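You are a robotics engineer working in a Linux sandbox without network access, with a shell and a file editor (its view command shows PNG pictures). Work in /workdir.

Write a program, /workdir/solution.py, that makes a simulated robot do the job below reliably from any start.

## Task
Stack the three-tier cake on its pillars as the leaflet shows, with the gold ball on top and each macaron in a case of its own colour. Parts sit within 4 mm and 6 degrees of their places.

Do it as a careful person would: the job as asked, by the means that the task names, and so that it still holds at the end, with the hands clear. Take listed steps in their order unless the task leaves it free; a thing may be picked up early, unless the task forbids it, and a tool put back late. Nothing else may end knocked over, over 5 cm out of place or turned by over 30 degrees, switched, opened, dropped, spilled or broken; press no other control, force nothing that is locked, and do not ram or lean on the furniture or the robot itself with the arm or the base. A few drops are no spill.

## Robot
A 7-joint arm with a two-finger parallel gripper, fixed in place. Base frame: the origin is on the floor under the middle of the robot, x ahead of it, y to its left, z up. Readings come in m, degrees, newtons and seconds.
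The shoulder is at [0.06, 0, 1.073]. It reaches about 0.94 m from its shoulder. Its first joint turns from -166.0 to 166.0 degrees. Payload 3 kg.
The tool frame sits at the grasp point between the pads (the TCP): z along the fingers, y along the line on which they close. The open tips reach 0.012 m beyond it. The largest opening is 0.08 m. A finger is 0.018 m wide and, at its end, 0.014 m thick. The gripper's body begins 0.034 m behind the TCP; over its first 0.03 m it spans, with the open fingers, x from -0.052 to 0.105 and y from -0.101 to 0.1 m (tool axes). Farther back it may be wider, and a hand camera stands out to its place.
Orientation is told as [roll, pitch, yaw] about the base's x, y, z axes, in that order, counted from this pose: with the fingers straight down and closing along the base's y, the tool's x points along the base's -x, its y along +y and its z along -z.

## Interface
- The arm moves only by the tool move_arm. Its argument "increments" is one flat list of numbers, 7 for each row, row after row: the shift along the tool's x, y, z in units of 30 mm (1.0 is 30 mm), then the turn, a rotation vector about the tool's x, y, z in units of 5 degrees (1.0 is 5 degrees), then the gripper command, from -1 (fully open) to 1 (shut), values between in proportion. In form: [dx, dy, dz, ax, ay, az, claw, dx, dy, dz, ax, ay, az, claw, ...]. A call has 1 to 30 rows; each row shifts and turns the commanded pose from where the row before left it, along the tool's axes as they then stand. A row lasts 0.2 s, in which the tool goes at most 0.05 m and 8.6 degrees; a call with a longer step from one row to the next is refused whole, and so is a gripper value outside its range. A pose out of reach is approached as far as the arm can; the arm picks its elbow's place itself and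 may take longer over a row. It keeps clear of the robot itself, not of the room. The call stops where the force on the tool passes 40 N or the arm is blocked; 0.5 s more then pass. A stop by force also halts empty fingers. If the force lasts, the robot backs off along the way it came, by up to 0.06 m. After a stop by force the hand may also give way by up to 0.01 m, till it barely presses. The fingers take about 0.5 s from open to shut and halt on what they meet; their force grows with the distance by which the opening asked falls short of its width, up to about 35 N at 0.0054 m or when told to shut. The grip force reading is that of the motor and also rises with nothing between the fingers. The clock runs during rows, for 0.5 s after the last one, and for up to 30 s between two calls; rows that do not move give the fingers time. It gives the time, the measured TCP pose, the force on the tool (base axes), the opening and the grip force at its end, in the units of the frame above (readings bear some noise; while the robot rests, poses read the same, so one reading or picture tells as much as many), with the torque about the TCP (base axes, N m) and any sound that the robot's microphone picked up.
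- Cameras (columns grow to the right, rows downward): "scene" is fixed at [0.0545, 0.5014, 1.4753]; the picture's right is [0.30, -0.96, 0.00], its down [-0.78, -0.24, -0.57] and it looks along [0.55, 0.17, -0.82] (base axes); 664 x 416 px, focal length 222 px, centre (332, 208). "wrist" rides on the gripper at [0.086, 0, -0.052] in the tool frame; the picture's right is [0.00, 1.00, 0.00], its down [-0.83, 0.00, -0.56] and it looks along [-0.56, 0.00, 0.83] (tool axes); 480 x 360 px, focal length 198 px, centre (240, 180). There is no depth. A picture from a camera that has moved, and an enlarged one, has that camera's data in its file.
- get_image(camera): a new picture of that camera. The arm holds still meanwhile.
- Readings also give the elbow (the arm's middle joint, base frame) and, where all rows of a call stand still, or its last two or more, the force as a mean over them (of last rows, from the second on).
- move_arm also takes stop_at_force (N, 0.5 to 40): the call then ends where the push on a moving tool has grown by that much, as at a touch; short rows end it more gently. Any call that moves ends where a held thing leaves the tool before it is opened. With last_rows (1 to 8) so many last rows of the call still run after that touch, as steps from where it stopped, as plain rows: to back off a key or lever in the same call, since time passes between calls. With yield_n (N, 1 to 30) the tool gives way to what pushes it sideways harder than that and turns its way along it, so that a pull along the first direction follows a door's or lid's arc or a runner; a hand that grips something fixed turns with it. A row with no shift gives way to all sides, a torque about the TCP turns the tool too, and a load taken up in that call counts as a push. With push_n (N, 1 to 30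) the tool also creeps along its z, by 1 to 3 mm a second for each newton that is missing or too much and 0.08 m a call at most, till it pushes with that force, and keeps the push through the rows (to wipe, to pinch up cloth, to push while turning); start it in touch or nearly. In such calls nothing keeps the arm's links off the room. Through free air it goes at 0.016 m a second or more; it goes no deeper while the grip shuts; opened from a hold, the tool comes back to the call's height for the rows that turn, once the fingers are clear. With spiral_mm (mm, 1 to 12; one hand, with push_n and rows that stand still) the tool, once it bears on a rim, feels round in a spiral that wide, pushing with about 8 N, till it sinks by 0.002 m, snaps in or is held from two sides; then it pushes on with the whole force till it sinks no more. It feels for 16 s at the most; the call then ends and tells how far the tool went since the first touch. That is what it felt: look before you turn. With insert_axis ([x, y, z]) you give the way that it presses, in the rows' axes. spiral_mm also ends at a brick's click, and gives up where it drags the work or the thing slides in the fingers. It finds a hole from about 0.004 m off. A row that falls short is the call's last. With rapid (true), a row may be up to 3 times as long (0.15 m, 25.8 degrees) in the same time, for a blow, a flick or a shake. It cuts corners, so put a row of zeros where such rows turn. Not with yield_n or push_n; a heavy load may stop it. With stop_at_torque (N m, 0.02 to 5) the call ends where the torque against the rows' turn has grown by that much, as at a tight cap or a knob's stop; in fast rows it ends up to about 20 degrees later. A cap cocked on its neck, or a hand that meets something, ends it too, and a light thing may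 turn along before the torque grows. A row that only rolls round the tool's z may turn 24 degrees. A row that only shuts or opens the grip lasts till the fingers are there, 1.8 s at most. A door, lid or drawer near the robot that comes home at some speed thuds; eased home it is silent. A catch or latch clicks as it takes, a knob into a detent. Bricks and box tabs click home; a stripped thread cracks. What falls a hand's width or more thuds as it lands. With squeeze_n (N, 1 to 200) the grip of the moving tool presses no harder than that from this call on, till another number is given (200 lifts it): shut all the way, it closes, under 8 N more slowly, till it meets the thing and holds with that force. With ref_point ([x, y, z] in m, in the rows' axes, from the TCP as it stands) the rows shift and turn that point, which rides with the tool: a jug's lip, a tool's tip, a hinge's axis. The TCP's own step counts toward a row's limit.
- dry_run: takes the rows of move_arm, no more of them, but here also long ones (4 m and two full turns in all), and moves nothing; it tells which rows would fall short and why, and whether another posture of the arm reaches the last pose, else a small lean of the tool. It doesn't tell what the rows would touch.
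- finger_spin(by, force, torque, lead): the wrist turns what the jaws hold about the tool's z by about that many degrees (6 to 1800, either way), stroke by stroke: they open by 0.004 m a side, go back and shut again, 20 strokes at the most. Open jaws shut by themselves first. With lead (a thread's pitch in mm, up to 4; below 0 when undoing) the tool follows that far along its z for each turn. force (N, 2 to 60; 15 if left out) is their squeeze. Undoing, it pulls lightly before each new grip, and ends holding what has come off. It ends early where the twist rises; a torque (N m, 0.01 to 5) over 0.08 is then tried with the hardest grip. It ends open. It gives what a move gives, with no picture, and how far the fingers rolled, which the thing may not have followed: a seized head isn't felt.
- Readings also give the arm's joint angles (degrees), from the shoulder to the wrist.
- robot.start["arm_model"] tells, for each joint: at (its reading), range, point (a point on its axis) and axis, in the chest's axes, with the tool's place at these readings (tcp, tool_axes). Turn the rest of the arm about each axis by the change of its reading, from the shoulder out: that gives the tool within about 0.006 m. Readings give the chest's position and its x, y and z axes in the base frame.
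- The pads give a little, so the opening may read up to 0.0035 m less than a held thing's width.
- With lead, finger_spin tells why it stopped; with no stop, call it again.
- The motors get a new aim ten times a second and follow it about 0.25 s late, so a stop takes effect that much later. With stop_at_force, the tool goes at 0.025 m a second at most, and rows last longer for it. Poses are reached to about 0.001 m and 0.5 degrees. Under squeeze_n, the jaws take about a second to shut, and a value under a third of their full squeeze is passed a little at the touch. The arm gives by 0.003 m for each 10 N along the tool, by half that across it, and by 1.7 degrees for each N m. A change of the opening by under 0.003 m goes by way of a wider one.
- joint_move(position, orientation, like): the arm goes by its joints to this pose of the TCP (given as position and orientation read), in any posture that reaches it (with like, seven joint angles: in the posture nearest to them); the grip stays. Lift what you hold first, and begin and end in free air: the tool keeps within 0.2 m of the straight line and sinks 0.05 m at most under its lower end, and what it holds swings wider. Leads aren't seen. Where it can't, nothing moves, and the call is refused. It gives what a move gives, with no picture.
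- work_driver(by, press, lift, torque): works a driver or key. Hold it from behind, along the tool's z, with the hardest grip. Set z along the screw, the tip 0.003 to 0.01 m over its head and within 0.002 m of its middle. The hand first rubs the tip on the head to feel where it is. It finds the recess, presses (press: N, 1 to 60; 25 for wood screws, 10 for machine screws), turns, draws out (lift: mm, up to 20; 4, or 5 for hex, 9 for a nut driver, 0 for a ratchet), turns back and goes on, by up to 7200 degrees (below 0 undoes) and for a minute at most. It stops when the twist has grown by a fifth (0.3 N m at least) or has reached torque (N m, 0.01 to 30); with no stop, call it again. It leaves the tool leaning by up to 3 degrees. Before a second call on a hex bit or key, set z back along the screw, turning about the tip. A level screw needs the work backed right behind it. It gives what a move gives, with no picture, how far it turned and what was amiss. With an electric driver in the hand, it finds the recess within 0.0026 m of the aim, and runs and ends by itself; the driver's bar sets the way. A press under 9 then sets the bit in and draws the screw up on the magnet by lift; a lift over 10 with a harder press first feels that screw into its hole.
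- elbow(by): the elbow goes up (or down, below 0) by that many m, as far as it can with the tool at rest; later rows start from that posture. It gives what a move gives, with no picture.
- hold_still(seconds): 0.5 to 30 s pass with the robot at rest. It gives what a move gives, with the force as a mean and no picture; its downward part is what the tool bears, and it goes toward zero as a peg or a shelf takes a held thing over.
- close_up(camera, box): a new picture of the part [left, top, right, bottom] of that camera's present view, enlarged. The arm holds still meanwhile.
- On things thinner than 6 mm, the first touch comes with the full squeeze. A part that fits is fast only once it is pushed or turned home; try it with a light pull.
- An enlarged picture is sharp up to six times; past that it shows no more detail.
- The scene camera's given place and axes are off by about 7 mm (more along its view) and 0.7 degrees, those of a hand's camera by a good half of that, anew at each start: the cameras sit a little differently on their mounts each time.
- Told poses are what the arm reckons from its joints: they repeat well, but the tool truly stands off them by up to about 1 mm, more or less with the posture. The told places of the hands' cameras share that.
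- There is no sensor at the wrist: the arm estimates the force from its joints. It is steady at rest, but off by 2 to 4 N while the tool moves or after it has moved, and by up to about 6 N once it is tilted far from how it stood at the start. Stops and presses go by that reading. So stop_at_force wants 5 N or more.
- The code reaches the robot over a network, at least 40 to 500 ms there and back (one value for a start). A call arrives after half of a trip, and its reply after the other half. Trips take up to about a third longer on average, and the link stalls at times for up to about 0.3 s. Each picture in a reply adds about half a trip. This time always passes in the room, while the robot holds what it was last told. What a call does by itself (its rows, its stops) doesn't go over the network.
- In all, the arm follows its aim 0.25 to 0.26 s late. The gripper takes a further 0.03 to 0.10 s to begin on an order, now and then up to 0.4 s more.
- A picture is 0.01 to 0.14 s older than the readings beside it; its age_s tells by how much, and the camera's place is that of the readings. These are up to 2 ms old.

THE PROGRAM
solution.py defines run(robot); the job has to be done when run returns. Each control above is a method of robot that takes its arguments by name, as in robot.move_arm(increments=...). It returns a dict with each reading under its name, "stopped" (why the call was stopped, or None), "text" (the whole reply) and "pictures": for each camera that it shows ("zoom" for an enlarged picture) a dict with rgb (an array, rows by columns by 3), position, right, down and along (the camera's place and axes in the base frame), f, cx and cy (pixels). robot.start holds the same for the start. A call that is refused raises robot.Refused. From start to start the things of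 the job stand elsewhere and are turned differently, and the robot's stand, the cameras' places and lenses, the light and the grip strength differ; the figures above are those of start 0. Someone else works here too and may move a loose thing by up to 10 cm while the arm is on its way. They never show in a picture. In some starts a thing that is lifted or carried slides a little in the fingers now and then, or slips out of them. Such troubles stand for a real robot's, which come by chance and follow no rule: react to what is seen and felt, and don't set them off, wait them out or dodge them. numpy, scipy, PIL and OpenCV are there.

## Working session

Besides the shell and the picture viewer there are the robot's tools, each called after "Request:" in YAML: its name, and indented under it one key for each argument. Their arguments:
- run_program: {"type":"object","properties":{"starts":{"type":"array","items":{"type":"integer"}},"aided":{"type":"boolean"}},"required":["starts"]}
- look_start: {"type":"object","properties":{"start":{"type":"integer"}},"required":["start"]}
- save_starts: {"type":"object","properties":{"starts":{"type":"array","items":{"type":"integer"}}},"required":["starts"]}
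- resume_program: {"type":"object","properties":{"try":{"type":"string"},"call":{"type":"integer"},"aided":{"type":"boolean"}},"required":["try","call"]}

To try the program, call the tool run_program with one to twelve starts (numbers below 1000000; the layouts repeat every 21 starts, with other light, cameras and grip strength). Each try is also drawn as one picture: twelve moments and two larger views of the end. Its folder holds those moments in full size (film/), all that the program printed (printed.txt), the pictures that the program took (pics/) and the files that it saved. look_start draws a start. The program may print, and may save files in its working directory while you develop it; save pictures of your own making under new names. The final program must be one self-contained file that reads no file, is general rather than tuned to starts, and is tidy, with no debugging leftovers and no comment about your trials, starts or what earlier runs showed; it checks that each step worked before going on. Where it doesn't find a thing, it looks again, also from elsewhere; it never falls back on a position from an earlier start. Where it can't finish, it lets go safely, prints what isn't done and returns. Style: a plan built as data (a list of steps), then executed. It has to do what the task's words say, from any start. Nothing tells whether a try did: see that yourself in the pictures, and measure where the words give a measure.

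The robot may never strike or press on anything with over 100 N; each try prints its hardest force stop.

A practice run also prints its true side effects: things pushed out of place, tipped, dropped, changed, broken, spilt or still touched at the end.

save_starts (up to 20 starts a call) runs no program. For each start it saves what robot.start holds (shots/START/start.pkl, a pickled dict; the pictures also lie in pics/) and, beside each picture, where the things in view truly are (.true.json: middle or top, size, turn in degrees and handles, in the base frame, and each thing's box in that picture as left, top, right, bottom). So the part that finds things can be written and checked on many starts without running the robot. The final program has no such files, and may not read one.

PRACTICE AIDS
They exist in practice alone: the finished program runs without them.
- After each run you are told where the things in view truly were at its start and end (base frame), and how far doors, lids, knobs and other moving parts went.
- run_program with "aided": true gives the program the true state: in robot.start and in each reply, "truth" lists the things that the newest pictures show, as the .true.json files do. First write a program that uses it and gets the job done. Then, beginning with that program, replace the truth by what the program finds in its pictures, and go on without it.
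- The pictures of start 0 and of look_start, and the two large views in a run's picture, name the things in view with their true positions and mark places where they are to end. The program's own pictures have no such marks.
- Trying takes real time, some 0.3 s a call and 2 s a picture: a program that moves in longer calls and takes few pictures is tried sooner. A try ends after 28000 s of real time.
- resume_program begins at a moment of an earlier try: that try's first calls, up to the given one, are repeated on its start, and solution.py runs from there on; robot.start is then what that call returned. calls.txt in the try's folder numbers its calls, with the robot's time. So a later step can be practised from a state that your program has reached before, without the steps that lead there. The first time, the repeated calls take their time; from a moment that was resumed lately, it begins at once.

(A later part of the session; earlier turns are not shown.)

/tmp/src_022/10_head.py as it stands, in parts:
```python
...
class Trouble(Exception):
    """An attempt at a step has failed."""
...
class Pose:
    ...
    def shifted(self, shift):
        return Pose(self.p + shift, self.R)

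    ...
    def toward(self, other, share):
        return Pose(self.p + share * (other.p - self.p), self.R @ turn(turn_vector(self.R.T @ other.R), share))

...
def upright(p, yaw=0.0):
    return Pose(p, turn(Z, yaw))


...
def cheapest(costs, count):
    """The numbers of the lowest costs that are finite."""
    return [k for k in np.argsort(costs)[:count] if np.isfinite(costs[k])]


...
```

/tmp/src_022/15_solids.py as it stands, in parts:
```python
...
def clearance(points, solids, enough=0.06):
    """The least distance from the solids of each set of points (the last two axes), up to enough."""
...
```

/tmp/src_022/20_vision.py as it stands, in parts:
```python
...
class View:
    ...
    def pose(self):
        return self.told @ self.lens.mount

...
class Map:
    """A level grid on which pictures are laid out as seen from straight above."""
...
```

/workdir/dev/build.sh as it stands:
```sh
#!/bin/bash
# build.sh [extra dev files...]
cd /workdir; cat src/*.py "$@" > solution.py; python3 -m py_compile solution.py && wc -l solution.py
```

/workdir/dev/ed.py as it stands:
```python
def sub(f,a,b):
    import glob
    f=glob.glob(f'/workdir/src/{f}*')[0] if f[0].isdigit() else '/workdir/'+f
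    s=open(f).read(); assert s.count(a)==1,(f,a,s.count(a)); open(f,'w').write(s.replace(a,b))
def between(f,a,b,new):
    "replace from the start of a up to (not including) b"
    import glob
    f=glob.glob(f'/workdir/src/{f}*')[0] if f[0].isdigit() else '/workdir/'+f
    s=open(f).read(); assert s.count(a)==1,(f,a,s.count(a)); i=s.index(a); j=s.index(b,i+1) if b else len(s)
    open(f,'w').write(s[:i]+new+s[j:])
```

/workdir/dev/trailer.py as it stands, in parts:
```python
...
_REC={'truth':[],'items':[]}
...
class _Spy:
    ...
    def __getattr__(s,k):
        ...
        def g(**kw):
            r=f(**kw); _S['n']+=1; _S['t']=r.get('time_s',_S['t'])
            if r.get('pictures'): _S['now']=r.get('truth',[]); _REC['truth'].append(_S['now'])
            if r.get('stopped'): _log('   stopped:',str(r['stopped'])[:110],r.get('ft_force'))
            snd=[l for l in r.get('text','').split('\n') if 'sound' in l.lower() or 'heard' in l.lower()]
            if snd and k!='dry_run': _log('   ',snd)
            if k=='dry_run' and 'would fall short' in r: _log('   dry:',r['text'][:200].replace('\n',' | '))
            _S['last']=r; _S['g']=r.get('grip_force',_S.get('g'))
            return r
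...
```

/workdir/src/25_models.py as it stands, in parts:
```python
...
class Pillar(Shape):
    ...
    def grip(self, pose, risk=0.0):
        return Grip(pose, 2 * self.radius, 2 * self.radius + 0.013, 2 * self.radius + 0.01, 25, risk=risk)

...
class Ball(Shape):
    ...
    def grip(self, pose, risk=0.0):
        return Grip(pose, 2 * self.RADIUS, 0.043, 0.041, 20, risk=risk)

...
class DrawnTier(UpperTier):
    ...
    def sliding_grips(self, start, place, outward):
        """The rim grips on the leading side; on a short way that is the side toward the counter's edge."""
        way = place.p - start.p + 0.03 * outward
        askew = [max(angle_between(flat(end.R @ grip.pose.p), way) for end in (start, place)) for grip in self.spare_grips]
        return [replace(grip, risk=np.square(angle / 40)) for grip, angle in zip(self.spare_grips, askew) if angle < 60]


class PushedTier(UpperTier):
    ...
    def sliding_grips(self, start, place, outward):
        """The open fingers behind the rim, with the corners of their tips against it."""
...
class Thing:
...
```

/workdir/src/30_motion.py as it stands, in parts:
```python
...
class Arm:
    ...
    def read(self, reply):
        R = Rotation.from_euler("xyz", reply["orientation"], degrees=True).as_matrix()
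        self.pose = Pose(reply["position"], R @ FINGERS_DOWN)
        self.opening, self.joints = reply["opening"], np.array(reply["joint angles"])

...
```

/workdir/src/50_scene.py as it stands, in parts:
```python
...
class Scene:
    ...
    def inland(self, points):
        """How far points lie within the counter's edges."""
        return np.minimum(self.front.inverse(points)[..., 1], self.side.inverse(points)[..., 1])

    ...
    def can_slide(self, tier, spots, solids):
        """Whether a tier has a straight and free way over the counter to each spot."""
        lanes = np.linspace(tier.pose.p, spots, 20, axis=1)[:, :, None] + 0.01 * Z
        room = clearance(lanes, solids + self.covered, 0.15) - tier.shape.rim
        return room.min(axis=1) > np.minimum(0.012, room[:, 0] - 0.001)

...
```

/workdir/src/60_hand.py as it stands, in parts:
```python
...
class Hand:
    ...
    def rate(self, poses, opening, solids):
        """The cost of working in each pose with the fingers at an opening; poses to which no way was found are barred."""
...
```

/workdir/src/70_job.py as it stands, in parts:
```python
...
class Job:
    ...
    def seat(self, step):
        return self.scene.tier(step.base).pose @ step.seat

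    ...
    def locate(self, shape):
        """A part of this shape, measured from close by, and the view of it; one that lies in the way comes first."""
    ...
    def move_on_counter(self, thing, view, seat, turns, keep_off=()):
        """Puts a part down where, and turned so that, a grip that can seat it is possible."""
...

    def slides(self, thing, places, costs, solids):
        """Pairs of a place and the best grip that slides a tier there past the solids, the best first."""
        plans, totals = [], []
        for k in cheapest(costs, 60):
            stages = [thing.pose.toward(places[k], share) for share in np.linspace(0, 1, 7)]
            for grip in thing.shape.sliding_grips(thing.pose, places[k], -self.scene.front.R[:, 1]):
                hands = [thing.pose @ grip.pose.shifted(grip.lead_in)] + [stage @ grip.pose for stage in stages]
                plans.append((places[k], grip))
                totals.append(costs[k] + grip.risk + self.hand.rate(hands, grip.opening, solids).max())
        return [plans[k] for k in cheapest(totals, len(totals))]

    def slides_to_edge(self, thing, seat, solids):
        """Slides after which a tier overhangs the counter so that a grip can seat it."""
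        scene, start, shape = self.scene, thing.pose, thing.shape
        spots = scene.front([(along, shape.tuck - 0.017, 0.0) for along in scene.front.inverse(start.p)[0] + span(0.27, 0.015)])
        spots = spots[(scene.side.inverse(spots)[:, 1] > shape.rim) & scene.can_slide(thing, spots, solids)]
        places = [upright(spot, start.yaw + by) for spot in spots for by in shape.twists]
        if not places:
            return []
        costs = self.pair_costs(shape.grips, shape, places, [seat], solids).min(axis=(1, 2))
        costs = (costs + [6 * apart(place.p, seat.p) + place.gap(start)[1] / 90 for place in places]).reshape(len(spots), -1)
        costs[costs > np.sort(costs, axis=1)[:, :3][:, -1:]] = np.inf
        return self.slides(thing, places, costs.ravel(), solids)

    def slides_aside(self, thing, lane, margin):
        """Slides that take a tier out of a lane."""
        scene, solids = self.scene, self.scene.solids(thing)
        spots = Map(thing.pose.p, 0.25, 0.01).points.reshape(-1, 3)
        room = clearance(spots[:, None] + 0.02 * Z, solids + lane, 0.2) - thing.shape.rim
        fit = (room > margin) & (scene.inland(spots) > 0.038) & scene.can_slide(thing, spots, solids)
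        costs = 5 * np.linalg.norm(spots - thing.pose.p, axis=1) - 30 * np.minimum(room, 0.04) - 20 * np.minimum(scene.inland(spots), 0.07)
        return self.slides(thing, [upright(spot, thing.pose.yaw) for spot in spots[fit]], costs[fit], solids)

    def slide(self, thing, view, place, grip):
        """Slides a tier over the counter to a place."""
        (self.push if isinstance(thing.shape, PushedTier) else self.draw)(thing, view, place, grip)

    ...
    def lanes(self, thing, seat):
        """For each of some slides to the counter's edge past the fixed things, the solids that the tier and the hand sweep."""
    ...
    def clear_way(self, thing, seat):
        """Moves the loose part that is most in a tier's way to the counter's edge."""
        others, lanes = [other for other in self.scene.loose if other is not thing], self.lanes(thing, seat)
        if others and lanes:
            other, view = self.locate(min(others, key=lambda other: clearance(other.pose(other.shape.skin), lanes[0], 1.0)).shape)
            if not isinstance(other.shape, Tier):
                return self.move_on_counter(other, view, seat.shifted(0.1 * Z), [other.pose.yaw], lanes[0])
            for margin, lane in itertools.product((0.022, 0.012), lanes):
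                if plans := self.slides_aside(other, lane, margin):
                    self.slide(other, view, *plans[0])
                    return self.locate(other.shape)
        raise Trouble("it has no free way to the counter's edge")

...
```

```bash
cd /workdir; cat > /tmp/e1.py <<'E'
exec(open('/workdir/dev/ed.py').read())
between('70','    def slides(self, thing','    def slides_to_edge(','''    def slides(self, thing, places, costs, solids):
        """Pairs of a place and the best grip that slides a tier there past the solids, the best first."""
        plans, totals = [], []
        for k in cheapest(costs, 60):
            stages = [thing.pose.toward(places[k], share) for share in np.linspace(0, 1, 7)]
            grips = thing.shape.sliding_grips(thing.pose, places[k], -self.scene.front.R[:, 1])
            efforts = [grip.risk + self.hand.rate([thing.pose @ grip.pose.shifted(grip.lead_in)] + [stage @ grip.pose for stage in stages],
                                                  grip.opening, solids).max() for grip in grips]
            plans += [(places[k], grips[best]) for best in cheapest(efforts, 1)]
            totals += [costs[k] + efforts[best] for best in cheapest(efforts, 1)]
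        return [plans[k] for k in np.argsort(totals)]

''')
between('70','    def slides_aside(self','    def slide(self','''    def slide_aside(self, thing, lane, margin, seat):
        """The best slide that takes a tier out of a lane, to a place from which it can later be got to the edge, or None."""
        scene, solids = self.scene, self.scene.solids(thing)
        spots = Map(thing.pose.p, 0.25, 0.015).points.reshape(-1, 3)
        room = clearance(spots[:, None] + 0.02 * Z, solids + lane, 0.2) - thing.shape.rim
        fit = (room > margin) & (scene.inland(spots) > 0.038) & scene.can_slide(thing, spots, solids)
        costs = (4 * np.linalg.norm(spots - thing.pose.p, axis=1) + 4 * np.linalg.norm(spots - seat.p, axis=1)
                 - 30 * np.minimum(room, 0.04) - 20 * np.minimum(scene.inland(spots), 0.07))
        plans = self.slides(thing, [upright(spot, thing.pose.yaw) for spot in spots[fit]], costs[fit], solids)
        return next((plan for plan in plans[:8] if self.slides_to_edge(Thing(thing.shape, plan[0]), seat, scene.solids(*scene.loose))), None)

''')
sub('70','''                if plans := self.slides_aside(other, lane, margin):
                    self.slide(other, view, *plans[0])
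''','''                if plan := self.slide_aside(other, lane, margin, seat):
                    self.slide(other, view, *plan)
''')
E
python3 /tmp/e1.py && export OMP_NUM_THREADS=1 && time python3 dev/t_plan.py | grep -v "edges\|gold"
```

```text
   mid [-346.  268.] top [-293.   75.] TROUBLE it has no free way to the counter's edge [14s]
      top tier | top drag 141 to [-233.   27.] turn 0 lean 0 q [   0.   23. -183.] grips 6 q [123. -83.  91.  82.] [1s]
   mid [-256.  277.] top [-370.  110.] TROUBLE it has no free way to the counter's edge [30s]
      top tier | top drag 142 to [-265.   27.] turn 0 lean 0 q [   0.   30. -185.] grips 6 q [108. -80.  93.  73.] [0s]
   mid [-263.  253.] top [-234.   68.] TROUBLE it has no free way to the counter's edge [21s]
      top tier | top drag 146 to [-174.   27.] turn 0 lean 0 q [  -0.   28. -183.] grips 6 q [111. -79.  93.  75.] [1s]
   mid [-296.  257.] top [-322.   72.] TROUBLE it has no free way to the counter's edge [13s]
      top tier | top drag 26 to [-412.   27.] turn 0 lean 15 q [  43.   22. -125.] grips 6 q [133. -98.  90.  89.] [1s]
   mid [-343.  278.] top [-373.   95.] | mid drag -34 to [-208.   46.] turn 8 lean 20 q [ 97.  12. -41.] grips 2 q [135. -89.  90. -89.] [1s]
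      top tier | top drag 66 to [-403.   27.] turn 0 lean 0 q [  -0.   27. -114.] grips 6 q [ 138. -136.   92.   92.] [1s]
   mid [-327.  264.] top [-326.   77.] TROUBLE it has no free way to the counter's edge [18s]
      top tier | top drag 146 to [-251.   27.] turn 0 lean 0 q [   0.   25. -186.] grips 6 q [119. -81.  92.  79.] [1s]
   mid [-267.  267.] top [-363.   92.] TROUBLE it has no free way to the counter's edge [31s]
      top tier | top drag 115 to [-333.   27.] turn 0 lean 0 q [   0.   26. -164.] grips 6 q [ 135. -109.   90.   91.] [1s]
   mid [-316.  284.] top [-294.   99.] TROUBLE it has no free way to the counter's edge [13s]
      top tier | top drag 39 to [-384.   27.] turn 0 lean 0 q [ -0.  23. -88.] grips 6 q [ 135. -120.   90.   90.] [1s]
   mid [-337.  278.] top [-290.  104.] TROUBLE it has no free way to the counter's edge [16s]
      top tier | top drag 140 to [-200.   27.] turn 0 lean 15 q [  -1.   43. -183.] grips 4 q [131. -87.  90.  87.] [1s]
   mid [-307.  280.] top [-258.   64.] TROUBLE it has no free way to the counter's edge [20s]
      top tier | top drag 140 to [-213.   27.] turn 0 lean 0 q [   0.   29. -185.] grips 6 q [ 130. -106.   89.   87.] [1s]
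real	1m57.809s
user	3m44.903s
sys	0m1.469s
```

```bash
cd /workdir; cat > /tmp/e1.py <<'E'
exec(open('/workdir/dev/ed.py').read())
between('70','''        others, lanes = [other''','''        raise Trouble("it has no free way to the counter's edge")''','''        others, lanes = [other for other in self.scene.loose if other is not thing], self.lanes(thing, seat)
        if others and lanes:
            other, view = self.locate(min(others, key=lambda other: clearance(other.pose(other.shape.skin), lanes[0], 1.0)).shape)
            higher_seat = seat.shifted(0.1 * Z)
            if not isinstance(other.shape, Tier):
                return self.move_on_counter(other, view, higher_seat, [other.pose.yaw], lanes[0])
            for margin, lane in itertools.product((0.022, 0.012), lanes):
                if plan := self.slide_aside(other, lane, margin, higher_seat):
                    self.slide(other, view, *plan)
                    return self.locate(other.shape)
''')
E
python3 /tmp/e1.py && export OMP_NUM_THREADS=1 && time python3 dev/t_plan.py | grep -v "edges\|gold"
```

```text
   mid [-346.  268.] top [-293.   75.] | top drag 164 to [-166.   40.] turn 0 lean 15 q [ -11.   39. -199.] | mid drag -93 to [-376.   47.] turn -22 lean 20 q [-35.  37.  31.] grips 2 q [ 113.  -98.   88. -105.] [6s]
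      top tier | top drag 140 to [-151.   27.] turn 0 lean 15 q [  -3.   40. -185.] grips 4 q [136. -85.  90. -89.] [1s]
   mid [-256.  277.] top [-370.  110.] | top drag 163 to [-179.   54.] turn 0 lean 15 q [ -11.   45. -202.] | mid drag -121 to [-346.   47.] turn 8 lean 20 q [ -38.   34. -153.] grips 2 q [  94.  -83.   93. -115.] [27s]
      top tier | top drag 119 to [-164.   27.] turn 0 lean 0 q [   0.   23. -172.] grips 4 q [125. -83.  91.  83.] [1s]
   mid [-263.  253.] top [-234.   68.] | top drag 167 to [-170.   54.] turn 0 lean 15 q [  -8.   50. -198.] | mid drag -127 to [-338.   47.] turn 15 lean 20 q [ -30.   43. -155.] grips 4 q [ 70. -79.  98.  54.] [5s]
      top tier | top drag 138 to [-140.   27.] turn 0 lean 0 q [   0.   25. -179.] grips 6 q [117. -80.  92.  78.] [1s]
   mid [-296.  257.] top [-322.   72.] | top drag 172 to [-216.   57.] turn 0 lean 25 q [-32.  41. -27.] | mid drag -137 to [-431.   46.] turn 22 lean 20 q [ -58.   23. -142.] grips 2 q [121. -86.  91.  81.] [4s]
      top tier | top drag 7 to [-456.   27.] turn 0 lean 0 q [  0.  17. -60.] grips 6 q [127. -96.  89.  84.] [1s]
   mid [-343.  278.] top [-373.   95.] | mid drag -34 to [-208.   46.] turn 8 lean 20 q [ 97.  12. -41.] grips 2 q [135. -89.  90. -89.] [1s]
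      top tier | top drag 66 to [-403.   27.] turn 0 lean 0 q [  -0.   27. -114.] grips 6 q [ 138. -136.   92.   92.] [1s]
   mid [-327.  264.] top [-326.   77.] | top drag 179 to [-188.   73.] turn 0 lean 25 q [-20.  53. -24.] | mid drag -93 to [-357.   47.] turn 0 lean 20 q [ -52.   23. -157.] grips 2 q [ 93. -77.  96.  65.] [5s]
      top tier | top drag 108 to [-173.   27.] turn 0 lean 15 q [   8.   40. -166.] grips 4 q [131. -83.  90.  87.] [1s]
   mid [-267.  267.] top [-363.   92.] | top drag -52 to [-459.  216.] turn 0 lean 0 q [ 0. 38.  2.] | mid drag -121 to [-342.   46.] turn 8 lean 20 q [-54.  24.  35.] grips 2 q [ 118.  -86.   91. -101.] [7s]
      top tier | top drag 94 to [-444.   27.] turn 0 lean 0 q [  -0.   33. -138.] grips 6 q [ 119. -105.   87.   79.] [1s]
   mid [-316.  284.] top [-294.   99.] | top drag 165 to [-199.   74.] turn 0 lean 25 q [-20.  51. -23.] | mid drag -120 to [-376.   46.] turn 8 lean 20 q [ -49.   26. -148.] grips 2 q [ 113.  -86.   91. -104.] [6s]
      top tier | top drag 123 to [-169.   27.] turn 0 lean 15 q [  -2.   39. -183.] grips 2 q [135. -81.  90.  90.] [1s]
   mid [-337.  278.] top [-290.  104.] | top drag -175 to [-205.  111.] turn 0 lean 25 q [-22.  54. -30.] | mid drag -102 to [-367.   47.] turn 15 lean 20 q [ -55.   21. -160.] grips 2 q [  97.  -81.   94. -113.] [7s]
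      top tier | top drag 126 to [-145.   27.] turn 0 lean 15 q [   1.   40. -178.] grips 2 q [128. -75.  91.  86.] [1s]
   mid [-307.  280.] top [-258.   64.] | top drag 4 to [-449.   50.] turn 0 lean 0 q [  0.  40. -40.] | mid drag -98 to [-292.   47.] turn 0 lean 20 q [-51.  23.  22.] grips 4 q [108. -91.  90.  72.] [8s]
      top tier | top drag 123 to [-434.   27.] turn 0 lean 0 q [   0.   53. -157.] grips 6 q [  90. -100.   85.   63.] [0s]
real	1m5.782s
user	2m0.157s
sys	0m1.392s
```

```bash
cd /workdir; python3 - <<'E'
exec(open('/workdir/dev/ed.py').read())
sub('dev/trailer.py',"            r=f(**kw); _S['n']+=1;","            if _S['n']>1300 or len(_REC['truth'])>300: raise RuntimeError('dev cap')\n            r=f(**kw); _S['n']+=1;")
E
dev/build.sh dev/trailer.py; rm -rf /tmp/src_025; cp -r src /tmp/src_025; tail -qn1 runs/022_start*/log.txt
```

```text
2315 solution.py
[1055 p202] end real 2278 cpu 186
[752 p191] end real 1895 cpu 127
[849 p218] end real 2153 cpu 165
[599 p159] end real 1984 cpu 351
[2503 p113] end real 2987 cpu 232
[4463 p163] end real 4549 cpu 313
[985 p202] end real 2458 cpu 188
[280 p75] end real 855 cpu 121
[884 p238] end real 3465 cpu 754
[851 p218] end real 2491 cpu 158
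```

Request:
run_program:
  starts: [42,43,45,46,47,48,49,50]
  aided: true

```text
start 42: the program ran to its end; ended at 1222 s after 730 calls; force stops 0; side effects: none; picture: runs/025_start42/film.png
truly, at the start (base frame, m): middle tier middle [0.128, 0.736, 0.774], turned -84.0 degrees; top tier middle [0.028, 0.561, 0.77], turned -46.0 degrees; long pillar middle [0.562, 0.398, 0.801], turned 130.0 degrees; long pillar middle [0.592, 0.363, 0.801], turned 130.0 degrees; long pillar middle [0.621, 0.327, 0.801], turned 130.0 degrees; long pillar middle [0.65, 0.292, 0.801], turned 130.0 degrees; short pillar middle [0.521, 0.363, 0.792], turned 130.0 degrees; short pillar middle [0.55, 0.328, 0.792], turned 130.0 degrees; short pillar middle [0.58, 0.293, 0.792], turned 130.0 degrees; short pillar middle [0.609, 0.257, 0.792], turned 130.0 degrees; chocolate ball middle [0.614, 0.144, 0.754], turned -108.0 degrees; teal macaron middle [0.689, 0.448, 0.752], turned 0.0 degrees; yellow macaron middle [0.441, 0.227, 0.757], turned -146.0 degrees; pink macaron middle [0.554, -0.008, 0.752], turned -42.0 degrees; teal macaron middle [0.458, 0.058, 0.752], turned -159.0 degrees; yellow macaron middle [0.77, 0.293, 0.752], turned -140.0 degrees
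truly, at the end (base frame, m): middle tier middle [0.325, 0.438, 0.88], turned -45.0 degrees; top tier middle [0.325, 0.439, 0.972], turned -135.0 degrees; long pillar middle [0.326, 0.391, 0.807], turned 79.0 degrees; short pillar middle [0.325, 0.404, 0.912], turned 171.0 degrees; chocolate ball middle [0.325, 0.439, 0.998], turned -53.0 degrees; teal macaron middle [0.407, 0.357, 0.764], turned 12.0 degrees; yellow macaron middle [0.212, 0.409, 0.764], turned -11.0 degrees; pink macaron middle [0.296, 0.325, 0.764], turned -177.0 degrees; teal macaron middle [0.243, 0.522, 0.764], turned -38.0 degrees; yellow macaron middle [0.439, 0.469, 0.764], turned -63.0 degrees; macaron slate middle [0.484, 0.173, 0.742], turned -45.0 degrees
The cake is stacked.

start 43: the program ran to its end; ended at 1156 s after 711 calls; force stops 0; side effects: none; picture: runs/025_start43/film.png
truly, at the start (base frame, m): middle tier middle [0.231, 0.713, 0.774], turned -134.0 degrees; top tier middle [0.031, 0.678, 0.77], turned 35.0 degrees; long pillar middle [0.689, 0.469, 0.801], turned 125.0 degrees; long pillar middle [0.716, 0.432, 0.801], turned 125.0 degrees; long pillar middle [0.743, 0.394, 0.801], turned 125.0 degrees; long pillar middle [0.769, 0.356, 0.801], turned 125.0 degrees; short pillar middle [0.645, 0.438, 0.792], turned 125.0 degrees; short pillar middle [0.672, 0.4, 0.792], turned 125.0 degrees; short pillar middle [0.698, 0.363, 0.792], turned 125.0 degrees; short pillar middle [0.725, 0.325, 0.792], turned 125.0 degrees; chocolate ball middle [0.632, 0.083, 0.751], turned -80.0 degrees; teal macaron middle [0.503, 0.309, 0.757], turned 110.0 degrees; yellow macaron middle [0.75, 0.177, 0.752], turned -171.0 degrees; pink macaron middle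 [0.477, 0.244, 0.757], turned -133.0 degrees; teal macaron middle [0.39, 0.222, 0.755], turned 160.0 degrees; yellow macaron middle [0.537, 0.057, 0.752], turned 105.0 degrees
truly, at the end (base frame, m): middle tier middle [0.361, 0.474, 0.88], turned -45.0 degrees; top tier middle [0.096, 0.518, 0.77], turned 33.0 degrees; short pillar middle [0.361, 0.507, 0.912], turned 152.0 degrees; short pillar middle [0.327, 0.473, 0.912], turned 97.0 degrees; short pillar middle [0.395, 0.474, 0.912], turned 153.0 degrees; short pillar middle [0.182, 0.674, 0.747], turned 120.0 degrees; chocolate ball middle [0.632, 0.083, 0.751], turned -80.0 degrees; teal macaron middle [0.444, 0.391, 0.764], turned -70.0 degrees; yellow macaron middle [0.473, 0.505, 0.764], turned 83.0 degrees; pink macaron middle [0.391, 0.587, 0.764], turned -133.0 degrees; teal macaron middle [0.278, 0.556, 0.764], turned -111.0 degrees; yellow macaron middle [0.247, 0.443, 0.764], turned -135.0 degrees; pink macaron middle [0.33, 0.36, 0.764], turned 52.0 degrees; macaron slate middle [0.52, 0.209, 0.742], turned -45.0 degrees
short pillar 4 into the middle tier: it slipped from the fingers
short pillar 4 into the middle tier: the fingers have no room round it
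short pillar 4 into the middle tier: the fingers have no room round it
short pillar 4 into the middle tier: the fingers have no room round it
short pillar 4 into the middle tier: the fingers have no room round it
short pillar 4 into the middle tier: the fingers have no room round it
short pillar 4 into the middle tier: the fingers have no room round it
short pillar 4 into the middle tier: the fingers have no room round it
Not done: short pillar 4 into the middle tier; top tier onto the short pillars; gold ball into the top tier

start 45: the program did not end by itself; ended at 918 s after 605 calls; force stops 0; side effects: none; picture: runs/025_start45/film.png
truly, at the start (base frame, m): middle tier middle [0.351, 0.565, 0.774], turned -59.0 degrees; top tier middle [0.202, 0.453, 0.77], turned -130.0 degrees; long pillar middle [0.755, 0.245, 0.801], turned 137.0 degrees; long pillar middle [0.789, 0.214, 0.801], turned 137.0 degrees; long pillar middle [0.822, 0.183, 0.801], turned 137.0 degrees; long pillar middle [0.856, 0.152, 0.801], turned 137.0 degrees; short pillar middle [0.718, 0.206, 0.792], turned 137.0 degrees; short pillar middle [0.752, 0.175, 0.792], turned 137.0 degrees; short pillar middle [0.786, 0.143, 0.792], turned 137.0 degrees; short pillar middle [0.819, 0.112, 0.792], turned 137.0 degrees; chocolate ball middle [0.776, 0.393, 0.751], turned 27.0 degrees; teal macaron middle [0.595, 0.13, 0.757], turned -176.0 degrees; yellow macaron middle [0.782, 0.056, 0.756], turned 50.0 degrees; pink macaron middle [0.734, -0.074, 0.752], turned 120.0 degrees; teal macaron middle [0.659, -0.002, 0.757], turned -162.0 degrees; yellow macaron middle [0.713, 0.038, 0.757], turned 127.0 degrees
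truly, at the end (base frame, m): middle tier middle [0.502, 0.332, 0.88], turned -134.0 degrees; top tier middle [0.266, 0.369, 0.77], turned -132.0 degrees; short pillar middle [0.537, 0.333, 0.912], turned 147.0 degrees; short pillar middle [0.502, 0.367, 0.912], turned 170.0 degrees; short pillar middle [0.786, 0.143, 0.792], turned 137.0 degrees; short pillar middle [0.819, 0.112, 0.792], turned 137.0 degrees; chocolate ball middle [0.776, 0.393, 0.751], turned 27.0 degrees; teal macaron middle [0.419, 0.415, 0.764], turned -102.0 degrees; yellow macaron middle [0.39, 0.302, 0.764], turned 172.0 degrees; pink macaron middle [0.532, 0.446, 0.764], turned 105.0 degrees; teal macaron middle [0.584, 0.25, 0.764], turned 169.0 degrees; yellow macaron middle [0.615, 0.363, 0.764], turned 112.0 degrees; pink macaron middle [0.472, 0.219, 0.764], turned -44.0 degrees; pillar block middle [0.804, 0.163, 0.755], turned -43.0 degrees; macaron slate middle [0.672, 0.077, 0.742], turned -53.0 degrees; bottom tier middle [0.502, 0.332, 0.776], turned -45.0 degrees
yellow macaron into case 4: there is no clear way to the next pose
yellow macaron into case 4: there is no clear way to the next pose
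short pillar 2 into the middle tier: it slipped from the fingers

start 46: the program ran to its end; ended at 1090 s after 722 calls; force stops 0; side effects: none; picture: runs/025_start46/film.png
truly, at the start (base frame, m): middle tier middle [0.25, 0.693, 0.774], turned -46.0 degrees; top tier middle [0.101, 0.586, 0.77], turned 83.0 degrees; long pillar middle [0.706, 0.395, 0.801], turned 160.0 degrees; long pillar middle [0.749, 0.38, 0.801], turned 160.0 degrees; long pillar middle [0.792, 0.364, 0.801], turned 160.0 degrees; long pillar middle [0.835, 0.348, 0.801], turned 160.0 degrees; short pillar middle [0.687, 0.345, 0.792], turned 160.0 degrees; short pillar middle [0.73, 0.329, 0.792], turned 160.0 degrees; short pillar middle [0.773, 0.313, 0.792], turned 160.0 degrees; short pillar middle [0.816, 0.297, 0.792], turned 160.0 degrees; chocolate ball middle [0.601, 0.148, 0.756], turned 93.0 degrees; teal macaron middle [0.707, 0.008, 0.752], turned 79.0 degrees; yellow macaron middle [0.464, 0.172, 0.756], turned 55.0 degrees; pink macaron middle [0.662, 0.188, 0.754], turned 63.0 degrees; teal macaron middle [0.58, 0.206, 0.757], turned -34.0 degrees; yellow macaron middle [0.597, 0.017, 0.755], turned -140.0 degrees
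truly, at the end (base frame, m): middle tier middle [0.432, 0.403, 0.88], turned 45.0 degrees; top tier middle [0.432, 0.403, 0.972], turned -135.0 degrees; long pillar middle [0.384, 0.403, 0.807], turned -167.0 degrees; long pillar middle [0.432, 0.356, 0.807], turned -90.0 degrees; short pillar middle [0.432, 0.437, 0.912], turned -178.0 degrees; short pillar middle [0.398, 0.403, 0.912], turned -147.0 degrees; chocolate ball middle [0.431, 0.403, 0.998], turned -70.0 degrees; teal macaron middle [0.515, 0.32, 0.764], turned -101.0 degrees; yellow macaron middle [0.318, 0.373, 0.764], turned -96.0 degrees; pink macaron middle [0.401, 0.291, 0.764], turned 79.0 degrees; teal macaron middle [0.349, 0.485, 0.764], turned 70.0 degrees; yellow macaron middle [0.544, 0.433, 0.764], turned -170.0 degrees; pink macaron middle [0.462, 0.517, 0.764], turned -114.0 degrees; macaron slate middle [0.59, 0.138, 0.742], turned -45.0 degrees
The cake is stacked.

start 47: the program ran to its end; ended at 508 s after 327 calls; force stops 0; side effects: none; picture: runs/025_start47/film.png
truly, at the start (base frame, m): middle tier middle [0.139, 0.72, 0.774], turned -39.0 degrees; top tier middle [0.006, 0.588, 0.77], turned 12.0 degrees; long pillar middle [0.569, 0.374, 0.801], turned 135.0 degrees; long pillar middle [0.602, 0.342, 0.801], turned 135.0 degrees; long pillar middle [0.634, 0.309, 0.801], turned 135.0 degrees; long pillar middle [0.667, 0.276, 0.801], turned 135.0 degrees; short pillar middle [0.531, 0.336, 0.792], turned 135.0 degrees; short pillar middle [0.564, 0.303, 0.792], turned 135.0 degrees; short pillar middle [0.596, 0.271, 0.792], turned 135.0 degrees; short pillar middle [0.629, 0.238, 0.792], turned 135.0 degrees; chocolate ball middle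 [0.582, 0.224, 0.751], turned 10.0 degrees; teal macaron middle [0.75, 0.399, 0.752], turned 50.0 degrees; yellow macaron middle [0.36, 0.214, 0.755], turned 143.0 degrees; pink macaron middle [0.741, 0.165, 0.752], turned 39.0 degrees; teal macaron middle [0.437, 0.272, 0.757], turned 97.0 degrees; yellow macaron middle [0.803, 0.346, 0.752], turned -111.0 degrees
truly, at the end (base frame, m): middle tier middle [0.139, 0.72, 0.774], turned -39.0 degrees; top tier middle [0.006, 0.588, 0.77], turned 12.0 degrees; long pillar middle [0.569, 0.374, 0.801], turned 135.0 degrees; long pillar middle [0.602, 0.342, 0.801], turned 135.0 degrees; long pillar middle [0.634, 0.309, 0.801], turned 135.0 degrees; long pillar middle [0.667, 0.276, 0.801], turned 135.0 degrees; short pillar middle [0.531, 0.336, 0.792], turned 135.0 degrees; short pillar middle [0.564, 0.303, 0.792], turned 135.0 degrees; short pillar middle [0.596, 0.271, 0.792], turned 135.0 degrees; short pillar middle [0.629, 0.238, 0.792], turned 135.0 degrees; chocolate ball middle [0.582, 0.224, 0.751], turned 10.0 degrees; teal macaron middle [0.408, 0.356, 0.764], turned -174.0 degrees; yellow macaron middle [0.212, 0.409, 0.764], turned -35.0 degrees; pink macaron middle [0.741, 0.165, 0.752], turned 39.0 degrees; yellow macaron middle [0.803, 0.346, 0.752], turned -111.0 degrees; pink macaron middle [0.296, 0.326, 0.764], turned 36.0 degrees
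yellow macaron into case 5: no yellow macaron is in sight
yellow macaron into case 5: no yellow macaron is in sight
yellow macaron into case 5: the fingers have no room round it
yellow macaron into case 5: no yellow macaron is in sight
Not done: yellow macaron into case 5; pink macaron into case 6; long pillar 1 into the bottom tier; long pillar 2 into the bottom tier; long pillar 3 into the bottom tier; long pillar 4 into the bottom tier; middle tier onto the long pillars; short pillar 1 into the middle tier; short pillar 2 into the middle tier; short pillar 3 into the middle tier; short pillar 4 into the middle tier; top tier onto the short pillars; gold ball into the top tier

start 48: the program ran to its end; ended at 1292 s after 785 calls; force stops 0; side effects: none; picture: runs/025_start48/film.png
truly, at the start (base frame, m): middle tier middle [0.296, 0.633, 0.774], turned -43.0 degrees; top tier middle [0.106, 0.578, 0.77], turned 151.0 degrees; long pillar middle [0.683, 0.308, 0.801], turned 136.0 degrees; long pillar middle [0.716, 0.276, 0.801], turned 136.0 degrees; long pillar middle [0.75, 0.245, 0.801], turned 136.0 degrees; long pillar middle [0.783, 0.213, 0.801], turned 136.0 degrees; short pillar middle [0.646, 0.269, 0.792], turned 136.0 degrees; short pillar middle [0.679, 0.237, 0.792], turned 136.0 degrees; short pillar middle [0.712, 0.206, 0.792], turned 136.0 degrees; short pillar middle [0.745, 0.174, 0.792], turned 136.0 degrees; chocolate ball middle [0.825, 0.319, 0.751], turned -180.0 degrees; teal macaron middle [0.631, 0.075, 0.757], turned -139.0 degrees; yellow macaron middle [0.556, 0.267, 0.755], turned -131.0 degrees; pink macaron middle [0.726, 0.054, 0.752], turned -135.0 degrees; teal macaron middle [0.614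, 0.001, 0.755], turned -175.0 degrees; yellow macaron middle [0.771, 0.399, 0.752], turned -65.0 degrees
truly, at the end (base frame, m): middle tier middle [0.432, 0.404, 0.88], turned 45.0 degrees; top tier middle [0.432, 0.405, 0.972], turned 45.0 degrees; long pillar middle [0.431, 0.356, 0.807], turned 60.0 degrees; short pillar middle [0.398, 0.405, 0.912], turned -137.0 degrees; short pillar middle [0.466, 0.404, 0.912], turned 139.0 degrees; short pillar middle [0.431, 0.37, 0.912], turned 101.0 degrees; chocolate ball middle [0.432, 0.405, 0.998], turned -47.0 degrees; teal macaron middle [0.515, 0.32, 0.764], turned 116.0 degrees; yellow macaron middle [0.318, 0.373, 0.764], turned 79.0 degrees; teal macaron middle [0.348, 0.486, 0.764], turned -86.0 degrees; yellow macaron middle [0.545, 0.433, 0.764], turned 99.0 degrees; pink macaron middle [0.401, 0.29, 0.764], turned 11.0 degrees; macaron slate middle [0.59, 0.138, 0.742], turned -45.0 degrees
The cake is stacked.

start 49: the program ran to its end; ended at 1094 s after 753 calls; force stops 0; side effects: none; picture: runs/025_start49/film.png
truly, at the start (base frame, m): middle tier middle [0.273, 0.677, 0.774], turned 49.0 degrees; top tier middle [0.159, 0.53, 0.77], turned -18.0 degrees; long pillar middle [0.661, 0.36, 0.801], turned 138.0 degrees; long pillar middle [0.695, 0.329, 0.801], turned 138.0 degrees; long pillar middle [0.729, 0.299, 0.801], turned 138.0 degrees; long pillar middle [0.763, 0.268, 0.801], turned 138.0 degrees; short pillar middle [0.625, 0.321, 0.792], turned 138.0 degrees; short pillar middle [0.659, 0.29, 0.792], turned 138.0 degrees; short pillar middle [0.693, 0.259, 0.792], turned 138.0 degrees; short pillar middle [0.727, 0.228, 0.792], turned 138.0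 degrees; chocolate ball middle [0.807, 0.439, 0.751], turned 26.0 degrees; teal macaron middle [0.549, 0.107, 0.757], turned 160.0 degrees; yellow macaron middle [0.562, 0.231, 0.757], turned 63.0 degrees; pink macaron middle [0.891, 0.217, 0.752], turned -168.0 degrees; teal macaron middle [0.622, 0.158, 0.757], turned -32.0 degrees; yellow macaron middle [0.76, 0.058, 0.752], turned -143.0 degrees
truly, at the end (base frame, m): middle tier middle [0.431, 0.403, 0.88], turned 135.0 degrees; top tier middle [0.431, 0.403, 0.972], turned -45.0 degrees; long pillar middle [0.431, 0.356, 0.807], turned 56.0 degrees; chocolate ball middle [0.431, 0.403, 0.998], turned -86.0 degrees; teal macaron middle [0.349, 0.486, 0.764], turned -80.0 degrees; yellow macaron middle [0.317, 0.373, 0.764], turned -163.0 degrees; teal macaron middle [0.514, 0.321, 0.764], turned -151.0 degrees; yellow macaron middle [0.545, 0.433, 0.764], turned 112.0 degrees; pink macaron middle [0.401, 0.29, 0.764], turned 76.0 degrees; macaron slate middle [0.593, 0.146, 0.742], turned -34.0 degrees
The cake is stacked.

start 50: the program ran to its end; ended at 1155 s after 832 calls; force stops 0; side effects: none; picture: runs/025_start50/film.png
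truly, at the start (base frame, m): middle tier middle [0.142, 0.74, 0.774], turned 133.0 degrees; top tier middle [0.051, 0.585, 0.77], turned -58.0 degrees; long pillar middle [0.553, 0.392, 0.801], turned 140.0 degrees; long pillar middle [0.588, 0.362, 0.801], turned 140.0 degrees; long pillar middle [0.623, 0.332, 0.801], turned 140.0 degrees; long pillar middle [0.658, 0.303, 0.801], turned 140.0 degrees; short pillar middle [0.518, 0.351, 0.792], turned 140.0 degrees; short pillar middle [0.553, 0.321, 0.792], turned 140.0 degrees; short pillar middle [0.588, 0.291, 0.792], turned 140.0 degrees; short pillar middle [0.623, 0.262, 0.792], turned 140.0 degrees; chocolate ball middle [0.741, 0.369, 0.751], turned -149.0 degrees; teal macaron middle [0.657, 0.048, 0.752], turned 32.0 degrees; yellow macaron middle [0.48, 0.198, 0.757], turned -97.0 degrees; pink macaron middle [0.405, 0.119, 0.752], turned 136.0 degrees; teal macaron middle [0.543, 0.074, 0.756], turned 38.0 degrees; yellow macaron middle [0.743, 0.187, 0.752], turned -139.0 degrees
truly, at the end (base frame, m): middle tier middle [0.325, 0.439, 0.88], turned -136.0 degrees; top tier middle [0.325, 0.439, 0.972], turned -136.0 degrees; chocolate ball middle [0.325, 0.439, 0.998], turned -73.0 degrees; teal macaron middle [0.407, 0.356, 0.764], turned 16.0 degrees; yellow macaron middle [0.213, 0.408, 0.764], turned 23.0 degrees; pink macaron middle [0.294, 0.326, 0.764], turned 31.0 degrees; teal macaron middle [0.242, 0.52, 0.764], turned 175.0 degrees; yellow macaron middle [0.438, 0.469, 0.764], turned 161.0 degrees; macaron slate middle [0.49, 0.186, 0.742], turned -40.0 degrees
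teal macaron into case 4: it is no longer where it was
short pillar 4 into the middle tier: it doesn't go into its seat
The cake is stacked.
```

```bash
cd /workdir; tail -qn1 runs/025_start*/log.txt | cut -c1-200; echo; cat runs/025_start45/printed.txt; grep -v "dry:" runs/025_start45/log.txt | tail -8 | cut -c1-250; tail -3 runs/025_start45/calls.txt; ls runs/025_start45; echo; grep -B3 -A3 "TROUBLE" runs/025_start45/log.txt | cut -c1-220 | head -30
```

```text
[730 p183] end real 1859 cpu 113
[711 p180] end real 1782 cpu 160
[593 p152] examine short pillar True 0.99 at [243.  248.4  23.9] err [-59.7  35.5 -27.6] tilt 90.0/0 (1.7)
[722 p181] end real 1749 cpu 113
[327 p94] end real 811 cpu 100
[785 p193] end real 1972 cpu 121
[753 p190] end real 1778 cpu 115
[832 p214] end real 1899 cpu 119

yellow macaron into case 4: there is no clear way to the next pose
yellow macaron into case 4: there is no clear way to the next pose
short pillar 2 into the middle tier: it slipped from the fingers
[550 p139] lower TROUBLE Slipped it slipped from the fingers
[550 p139] TROUBLE Slipped it slipped from the fingers 
[553 p139] == short pillar 2 into the middle tier 1
[562 p142] strays short pillar near [-47.7 223.3   0. ] [array([203.1, 290.5,   4.3]), array([203.4, 288.5,  30.4]), array([-48.7, 222.6, 171.3]), array([269.5, 253. ,  49.7])] truth [(array([ -0. , 224. , 171.5]), 0), (array([-48.8, 223.3, 171.5]), 
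[569 p144] examine short pillar True 0.92 at [203.3 289.    4.4] err [-59.1  92.4 -47.1] tilt 90.0/0 (1.7)
[581 p148] strays short pillar near [216.2 283.7   0. ] [array([241.5, 329.2,  26.6]), array([244.6, 249.5,  26.2]), array([212.8, 272.5, -10.3]), array([-46.5, 221.8, 170.3])] truth [(array([ -0. , 224. , 171.5]), 0), (array([-48.8, 223.3, 171.5]), 
[587 p150] examine short pillar False 0.7 at [236.6 332.9  47.9] err [-4.6 99.9 -3.6] tilt 89.8/0 (2.1)
[593 p152] examine short pillar True 0.99 at [243.  248.4  23.9] err [-59.7  35.5 -27.6] tilt 90.0/0 (1.7)
603 916.0 s dry_run
604 917.8 s move_arm
605 917.9 s get_image
calls.txt
film
film.png
log.txt
pics
printed.txt
solution.py

[151 p42] choose_grips 6 [783.3  55.2 767.1] r 0.73 q [  4.  19.  31. -42.] lean 14 (0.1)
[156 p43] remeasure yellow macaron True [0.95, 0.78] err [ 0.6 -0.5  0.9] tilt 11.5/20 (0.1)
[163 p44] measure_held [1.0, 1.0] open 40.1 g9.5 in hand [ 4.8 -0.3 10.2] axis [-28.9   1.8] err [-0.3 -0.8  0.1] tilt 20.4/20 (0.1)
[163 p44] travel TROUBLE NoWay there is no clear way to the next pose
[163 p44] TROUBLE NoWay there is no clear way to the next pose 
[164 p44] == yellow macaron into case 4 1
[164 p44] travel TROUBLE NoWay there is no clear way to the next pose
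[164 p44] TROUBLE NoWay there is no clear way to the next pose 
[165 p44] == yellow macaron into case 4 2
[168 p45] measure_held [1.0, 1.0] open 40.1 g9.7 in hand [ 4.6 -0.5  9.7] axis [-28.9   2. ] err [-0.5 -1.2  0.7] tilt 0.3/1 (0.1)
[171 p45] lower True off [ 0.8 -0.1  0.1] hand [782.4 -99.1 763.3] r 0.73 q [-10.  49.  33. -95.] lean 29 (0.0)
--
[546 p138] measure_held [1.0, 0.95] open 12.8 g19.5 in hand [-0.5  1.  53.6] axis [ 0.  -0.2] err [-0.4 -1.5  0.2] tilt 0.5/0 (0.2)
[547 p139] track 0.88 moved [ 0.2  0.2 -0.1] -0.3 (0.2)
[550 p139]    stopped: stopped in row 6: the held thing left the tool; the commanded pose is now the measured one [-0.4, -0.2, 0.0]
[550 p139] lower TROUBLE Slipped it slipped from the fingers
[550 p139] TROUBLE Slipped it slipped from the fingers 
[553 p139] == short pillar 2 into the middle tier 1
[562 p142] strays short pillar near [-47.7 223.3   0. ] [array([203.1, 290.5,   4.3]), array([203.4, 288.5,  30.4]), array([-48.7, 222.6, 171.3]), array([269.5, 253. ,  49.7])] truth [(array([ -0. , 224. , 171.5]), 0), (
[569 p144] examine short pillar True 0.92 at [203.3 289.    4.4] err [-59.1  92.4 -47.1] tilt 90.0/0 (1.7)
```

```bash
cd /workdir; grep -A14 "TROUBLE Slipped" runs/025_start43/log.txt | grep -v dry: | cut -c1-250 | head -24; echo; grep -A45 -m1 "== yellow macaron into case 5" runs/025_start47/log.txt | cut -c1-230; head -1 runs/025_start47/log.txt | cut -c1-300
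```

```text
[596 p150] travel TROUBLE Slipped it slipped from the fingers
[596 p150] TROUBLE Slipped it slipped from the fingers 
[599 p150] == short pillar 4 into the middle tier 1
[608 p153] strays short pillar near [113.4 216.6   0. ] [array([382.3, 359.1, -12. ]), array([251.4, 441.7, -10.6]), array([385.3, 408.3, -11.4]), array([158.9, 254.9,  16.1])] truth [(array([-14.7, 223.2, 171.4]), 0), (array([-14.7, 175.2, 171.4]), 
[614 p155] examine short pillar False 0.85 at [385.  364.9 -10.1] err [236.7 -81.7 -25.6] tilt 27.8/78 (2.0)
[619 p156] swing False [  25.   72.   22.   49.  -27.   41. -170.] -> [  25.   72.   22.   49.  -27.   41. -170.] z 0.82
[621 p157] examine short pillar False 0.8 at [238.8 425.   -6.7] err [175.9  64.2 -22.1] tilt 15.7/78 (2.6)
[627 p159] examine short pillar False 0.89 at [377.5 393.  -16.1] err [251.3 -56.5 -31.5] tilt 11.5/78 (2.2)
[633 p161] examine short pillar True 0.98 at [159.1 255.7  16.8] err [-0.3  1.   1.3] tilt 79.4/78 (1.7)
[637 p163] remeasure short pillar True [1.0, 1.0] err [-0.1  0.8  0.5] tilt 75.6/78 (0.1)
[637 p163] choose_grips 0  (0.1)
[637 p163] choose_grips 6 [527.2 394.3 756.9] r 0.61 q [  38.   23.   38. -129.] lean 14 (0.2)
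[641 p164] remeasure short pillar True [1.0, 1.0] err [-0.5  0.8 -0.2] tilt 77.5/78 (0.1)
[648 p165] measure_held [0.98, 0.8] open 13.0 g26.2 in hand [-25.3   0.1   6.3] axis [-89.6   0.4] err [-2.4  0.9  0.2] tilt 77.4/78 (0.2)
[651 p166] measure_held [0.97, 0.97] open 13.0 g26.2 in hand [-24.5  -0.5   6.4] axis [-89.6   0.3] err [-1.3 -0.3 -1.1] tilt 90.1/91 (0.2)
[654 p166] lower True off [ 0.4 -0.3 -1.3] hand [202.3 685.7 752.6] r 0.70 q [  78.    1.   41. -132.] lean 0 (0.0)

[178 p48] == yellow macaron into case 5 0
[191 p53] remeasure yellow macaron False [0.57, 0.53] err [224.4 -67.7 -10.1] tilt 4.1/0 (0.1)
[197 p55] examine yellow macaron False 0.78 at [130.7 200.   28.5] err [204.3 -58.6   5.4] tilt 19.0/0 (2.7)
[200 p56] locate TROUBLE Lost no yellow macaron is in sight
[200 p56] TROUBLE Lost no yellow macaron is in sight 
[203 p56] == yellow macaron into case 5 1
[207 p58] remeasure yellow macaron False [0.56, 0.53] err [227.2 -63.8  -9.6] tilt 2.1/0 (0.1)
[213 p60] examine yellow macaron False 0.82 at [129.1 193.9   9.5] err [198.8 -61.9 -13.6] tilt 47.1/0 (2.8)
[220 p63] remeasure yellow macaron False [0.15, 0.08] err [-140.   347.8  -11.6] tilt 5.6/0 (0.1)
[222 p63] swing False [  74.   47.   22.   85.  -27.   46. -133.] -> [  74.   47.   22.   85.  -27.   46. -133.] z 0.86
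[227 p64] swing False [112.  57. -31.  69.  19.  61.  85.] -> [112.  57. -31.  69.  19.  61.  85.] z 0.86
[229 p65] examine yellow macaron False 0.96 at [-387.5  250.6    8.8] err [-127.2  342.9  -14.3] tilt 61.4/0 (1.7)
[233 p67] remeasure yellow macaron False [0.1, 0.1] err [-67.7 224.6 -11.8] tilt 7.3/0 (0.1)
[239 p69] examine yellow macaron False 0.82 at [-279.6  225.3   26.4] err [-68.6 248.8   3.3] tilt 53.1/0 (2.4)
[241 p69] swing False [  74.   62.   29.   60.  -37.   63. -102.] -> [  74.   62.   29.   60.  -37.   63. -102.] z 0.86
[243 p70] locate TROUBLE Lost no yellow macaron is in sight
[243 p70] TROUBLE Lost no yellow macaron is in sight 
[247 p70] == yellow macaron into case 5 2
[252 p71] swing False [105.  40. -21.  94.  18.  49.  20.] -> [105.  40. -21.  94.  18.  49.  20.] z 0.86
[255 p73] remeasure yellow macaron False [0.0, 0.0] err [-125.4  271.1  -13.2] tilt 5.6/0 (0.0)
[261 p75] examine yellow macaron False 0.0 at [-331.2  210.4    7.2] err [-115.7  274.7  -15.9] tilt 16.0/0 (1.8)
[263 p75] swing False [  68.   63.   29.   56.  -28.   67. -170.] -> [  68.   63.   29.   56.  -28.   67. -170.] z 0.86
[266 p77] remeasure yellow macaron False [0.0, 0.0] err [-66.  374.8 -13.2] tilt 4.9/0 (0.0)
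[272 p79] examine yellow macaron False 0.75 at [-345.8  323.2   16.8] err [-46.4 364.9  -6.3] tilt 22.9/0 (1.7)
[276 p81] remeasure yellow macaron False [0.69, 0.68] err [-132.2  269.   -11.9] tilt 7.0/0 (0.1)
[283 p83] examine yellow macaron True 0.95 at [-332.   205.4   18.7] err [-119.8  271.7   -4.4] tilt 14.2/0 (2.0)
[283 p83] choose_grips 0  (0.1)
[283 p83] choose_grips 0  (3.8)
[283 p83] reach_for TROUBLE Trouble the fingers have no room round it
[283 p83] grasp TROUBLE Trouble the fingers have no room round it
[283 p83] TROUBLE Trouble the fingers have no room round it 
[286 p83] == yellow macaron into case 5 3
[295 p85] swing False [  70.   58.   26.   65.  -34.   60. -102.] -> [  70.   58.   26.   65.  -34.   60. -102.] z 0.86
[298 p87] remeasure yellow macaron False [0.0, 0.0] err [-63.1 374.1 -11.1] tilt 3.8/0 (0.0)
[303 p88] swing False [  72.   67.   21.   51.  -26.   60. -141.] -> [  72.   67.   21.   51.  -26.   60. -141.] z 0.84
[305 p89] examine yellow macaron False 0.81 at [-362.9  314.     6.5] err [-65.  370.5 -16.6] tilt 6.7/0 (1.8)
[309 p91] remeasure yellow macaron False [0.17, 0.15] err [-150.3  282.8  -10.9] tilt 2.1/0 (0.1)
[315 p92] swing False [115.  38. -26. 103.  18.  36.  21.] -> [115.  38. -26. 103.  18.  36.  21.] z 0.87
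[317 p93] examine yellow macaron False 0.96 at [-352.9  211.1    4.2] err [-130.6  290.4  -18.9] tilt 62.2/0 (1.6)
[321 p94] locate TROUBLE Lost no yellow macaron is in sight
[321 p94] TROUBLE Lost no yellow macaron is in sight 
[327 p94] end real 811 cpu 100
[49 p16] survey cake [325.9 438.2 740.9] yaw 90.2 lean 0.0 at [  4.7 198.5   0. ] mount [ 1.2  1.7 -1. ] loose ['gold', 'midd', 'pink', 'pink', 'teal', 'teal', 'top ', 'yell', 'yell', 'yell', 'yell'] racked 9 fixtures 1 (30.8)
```

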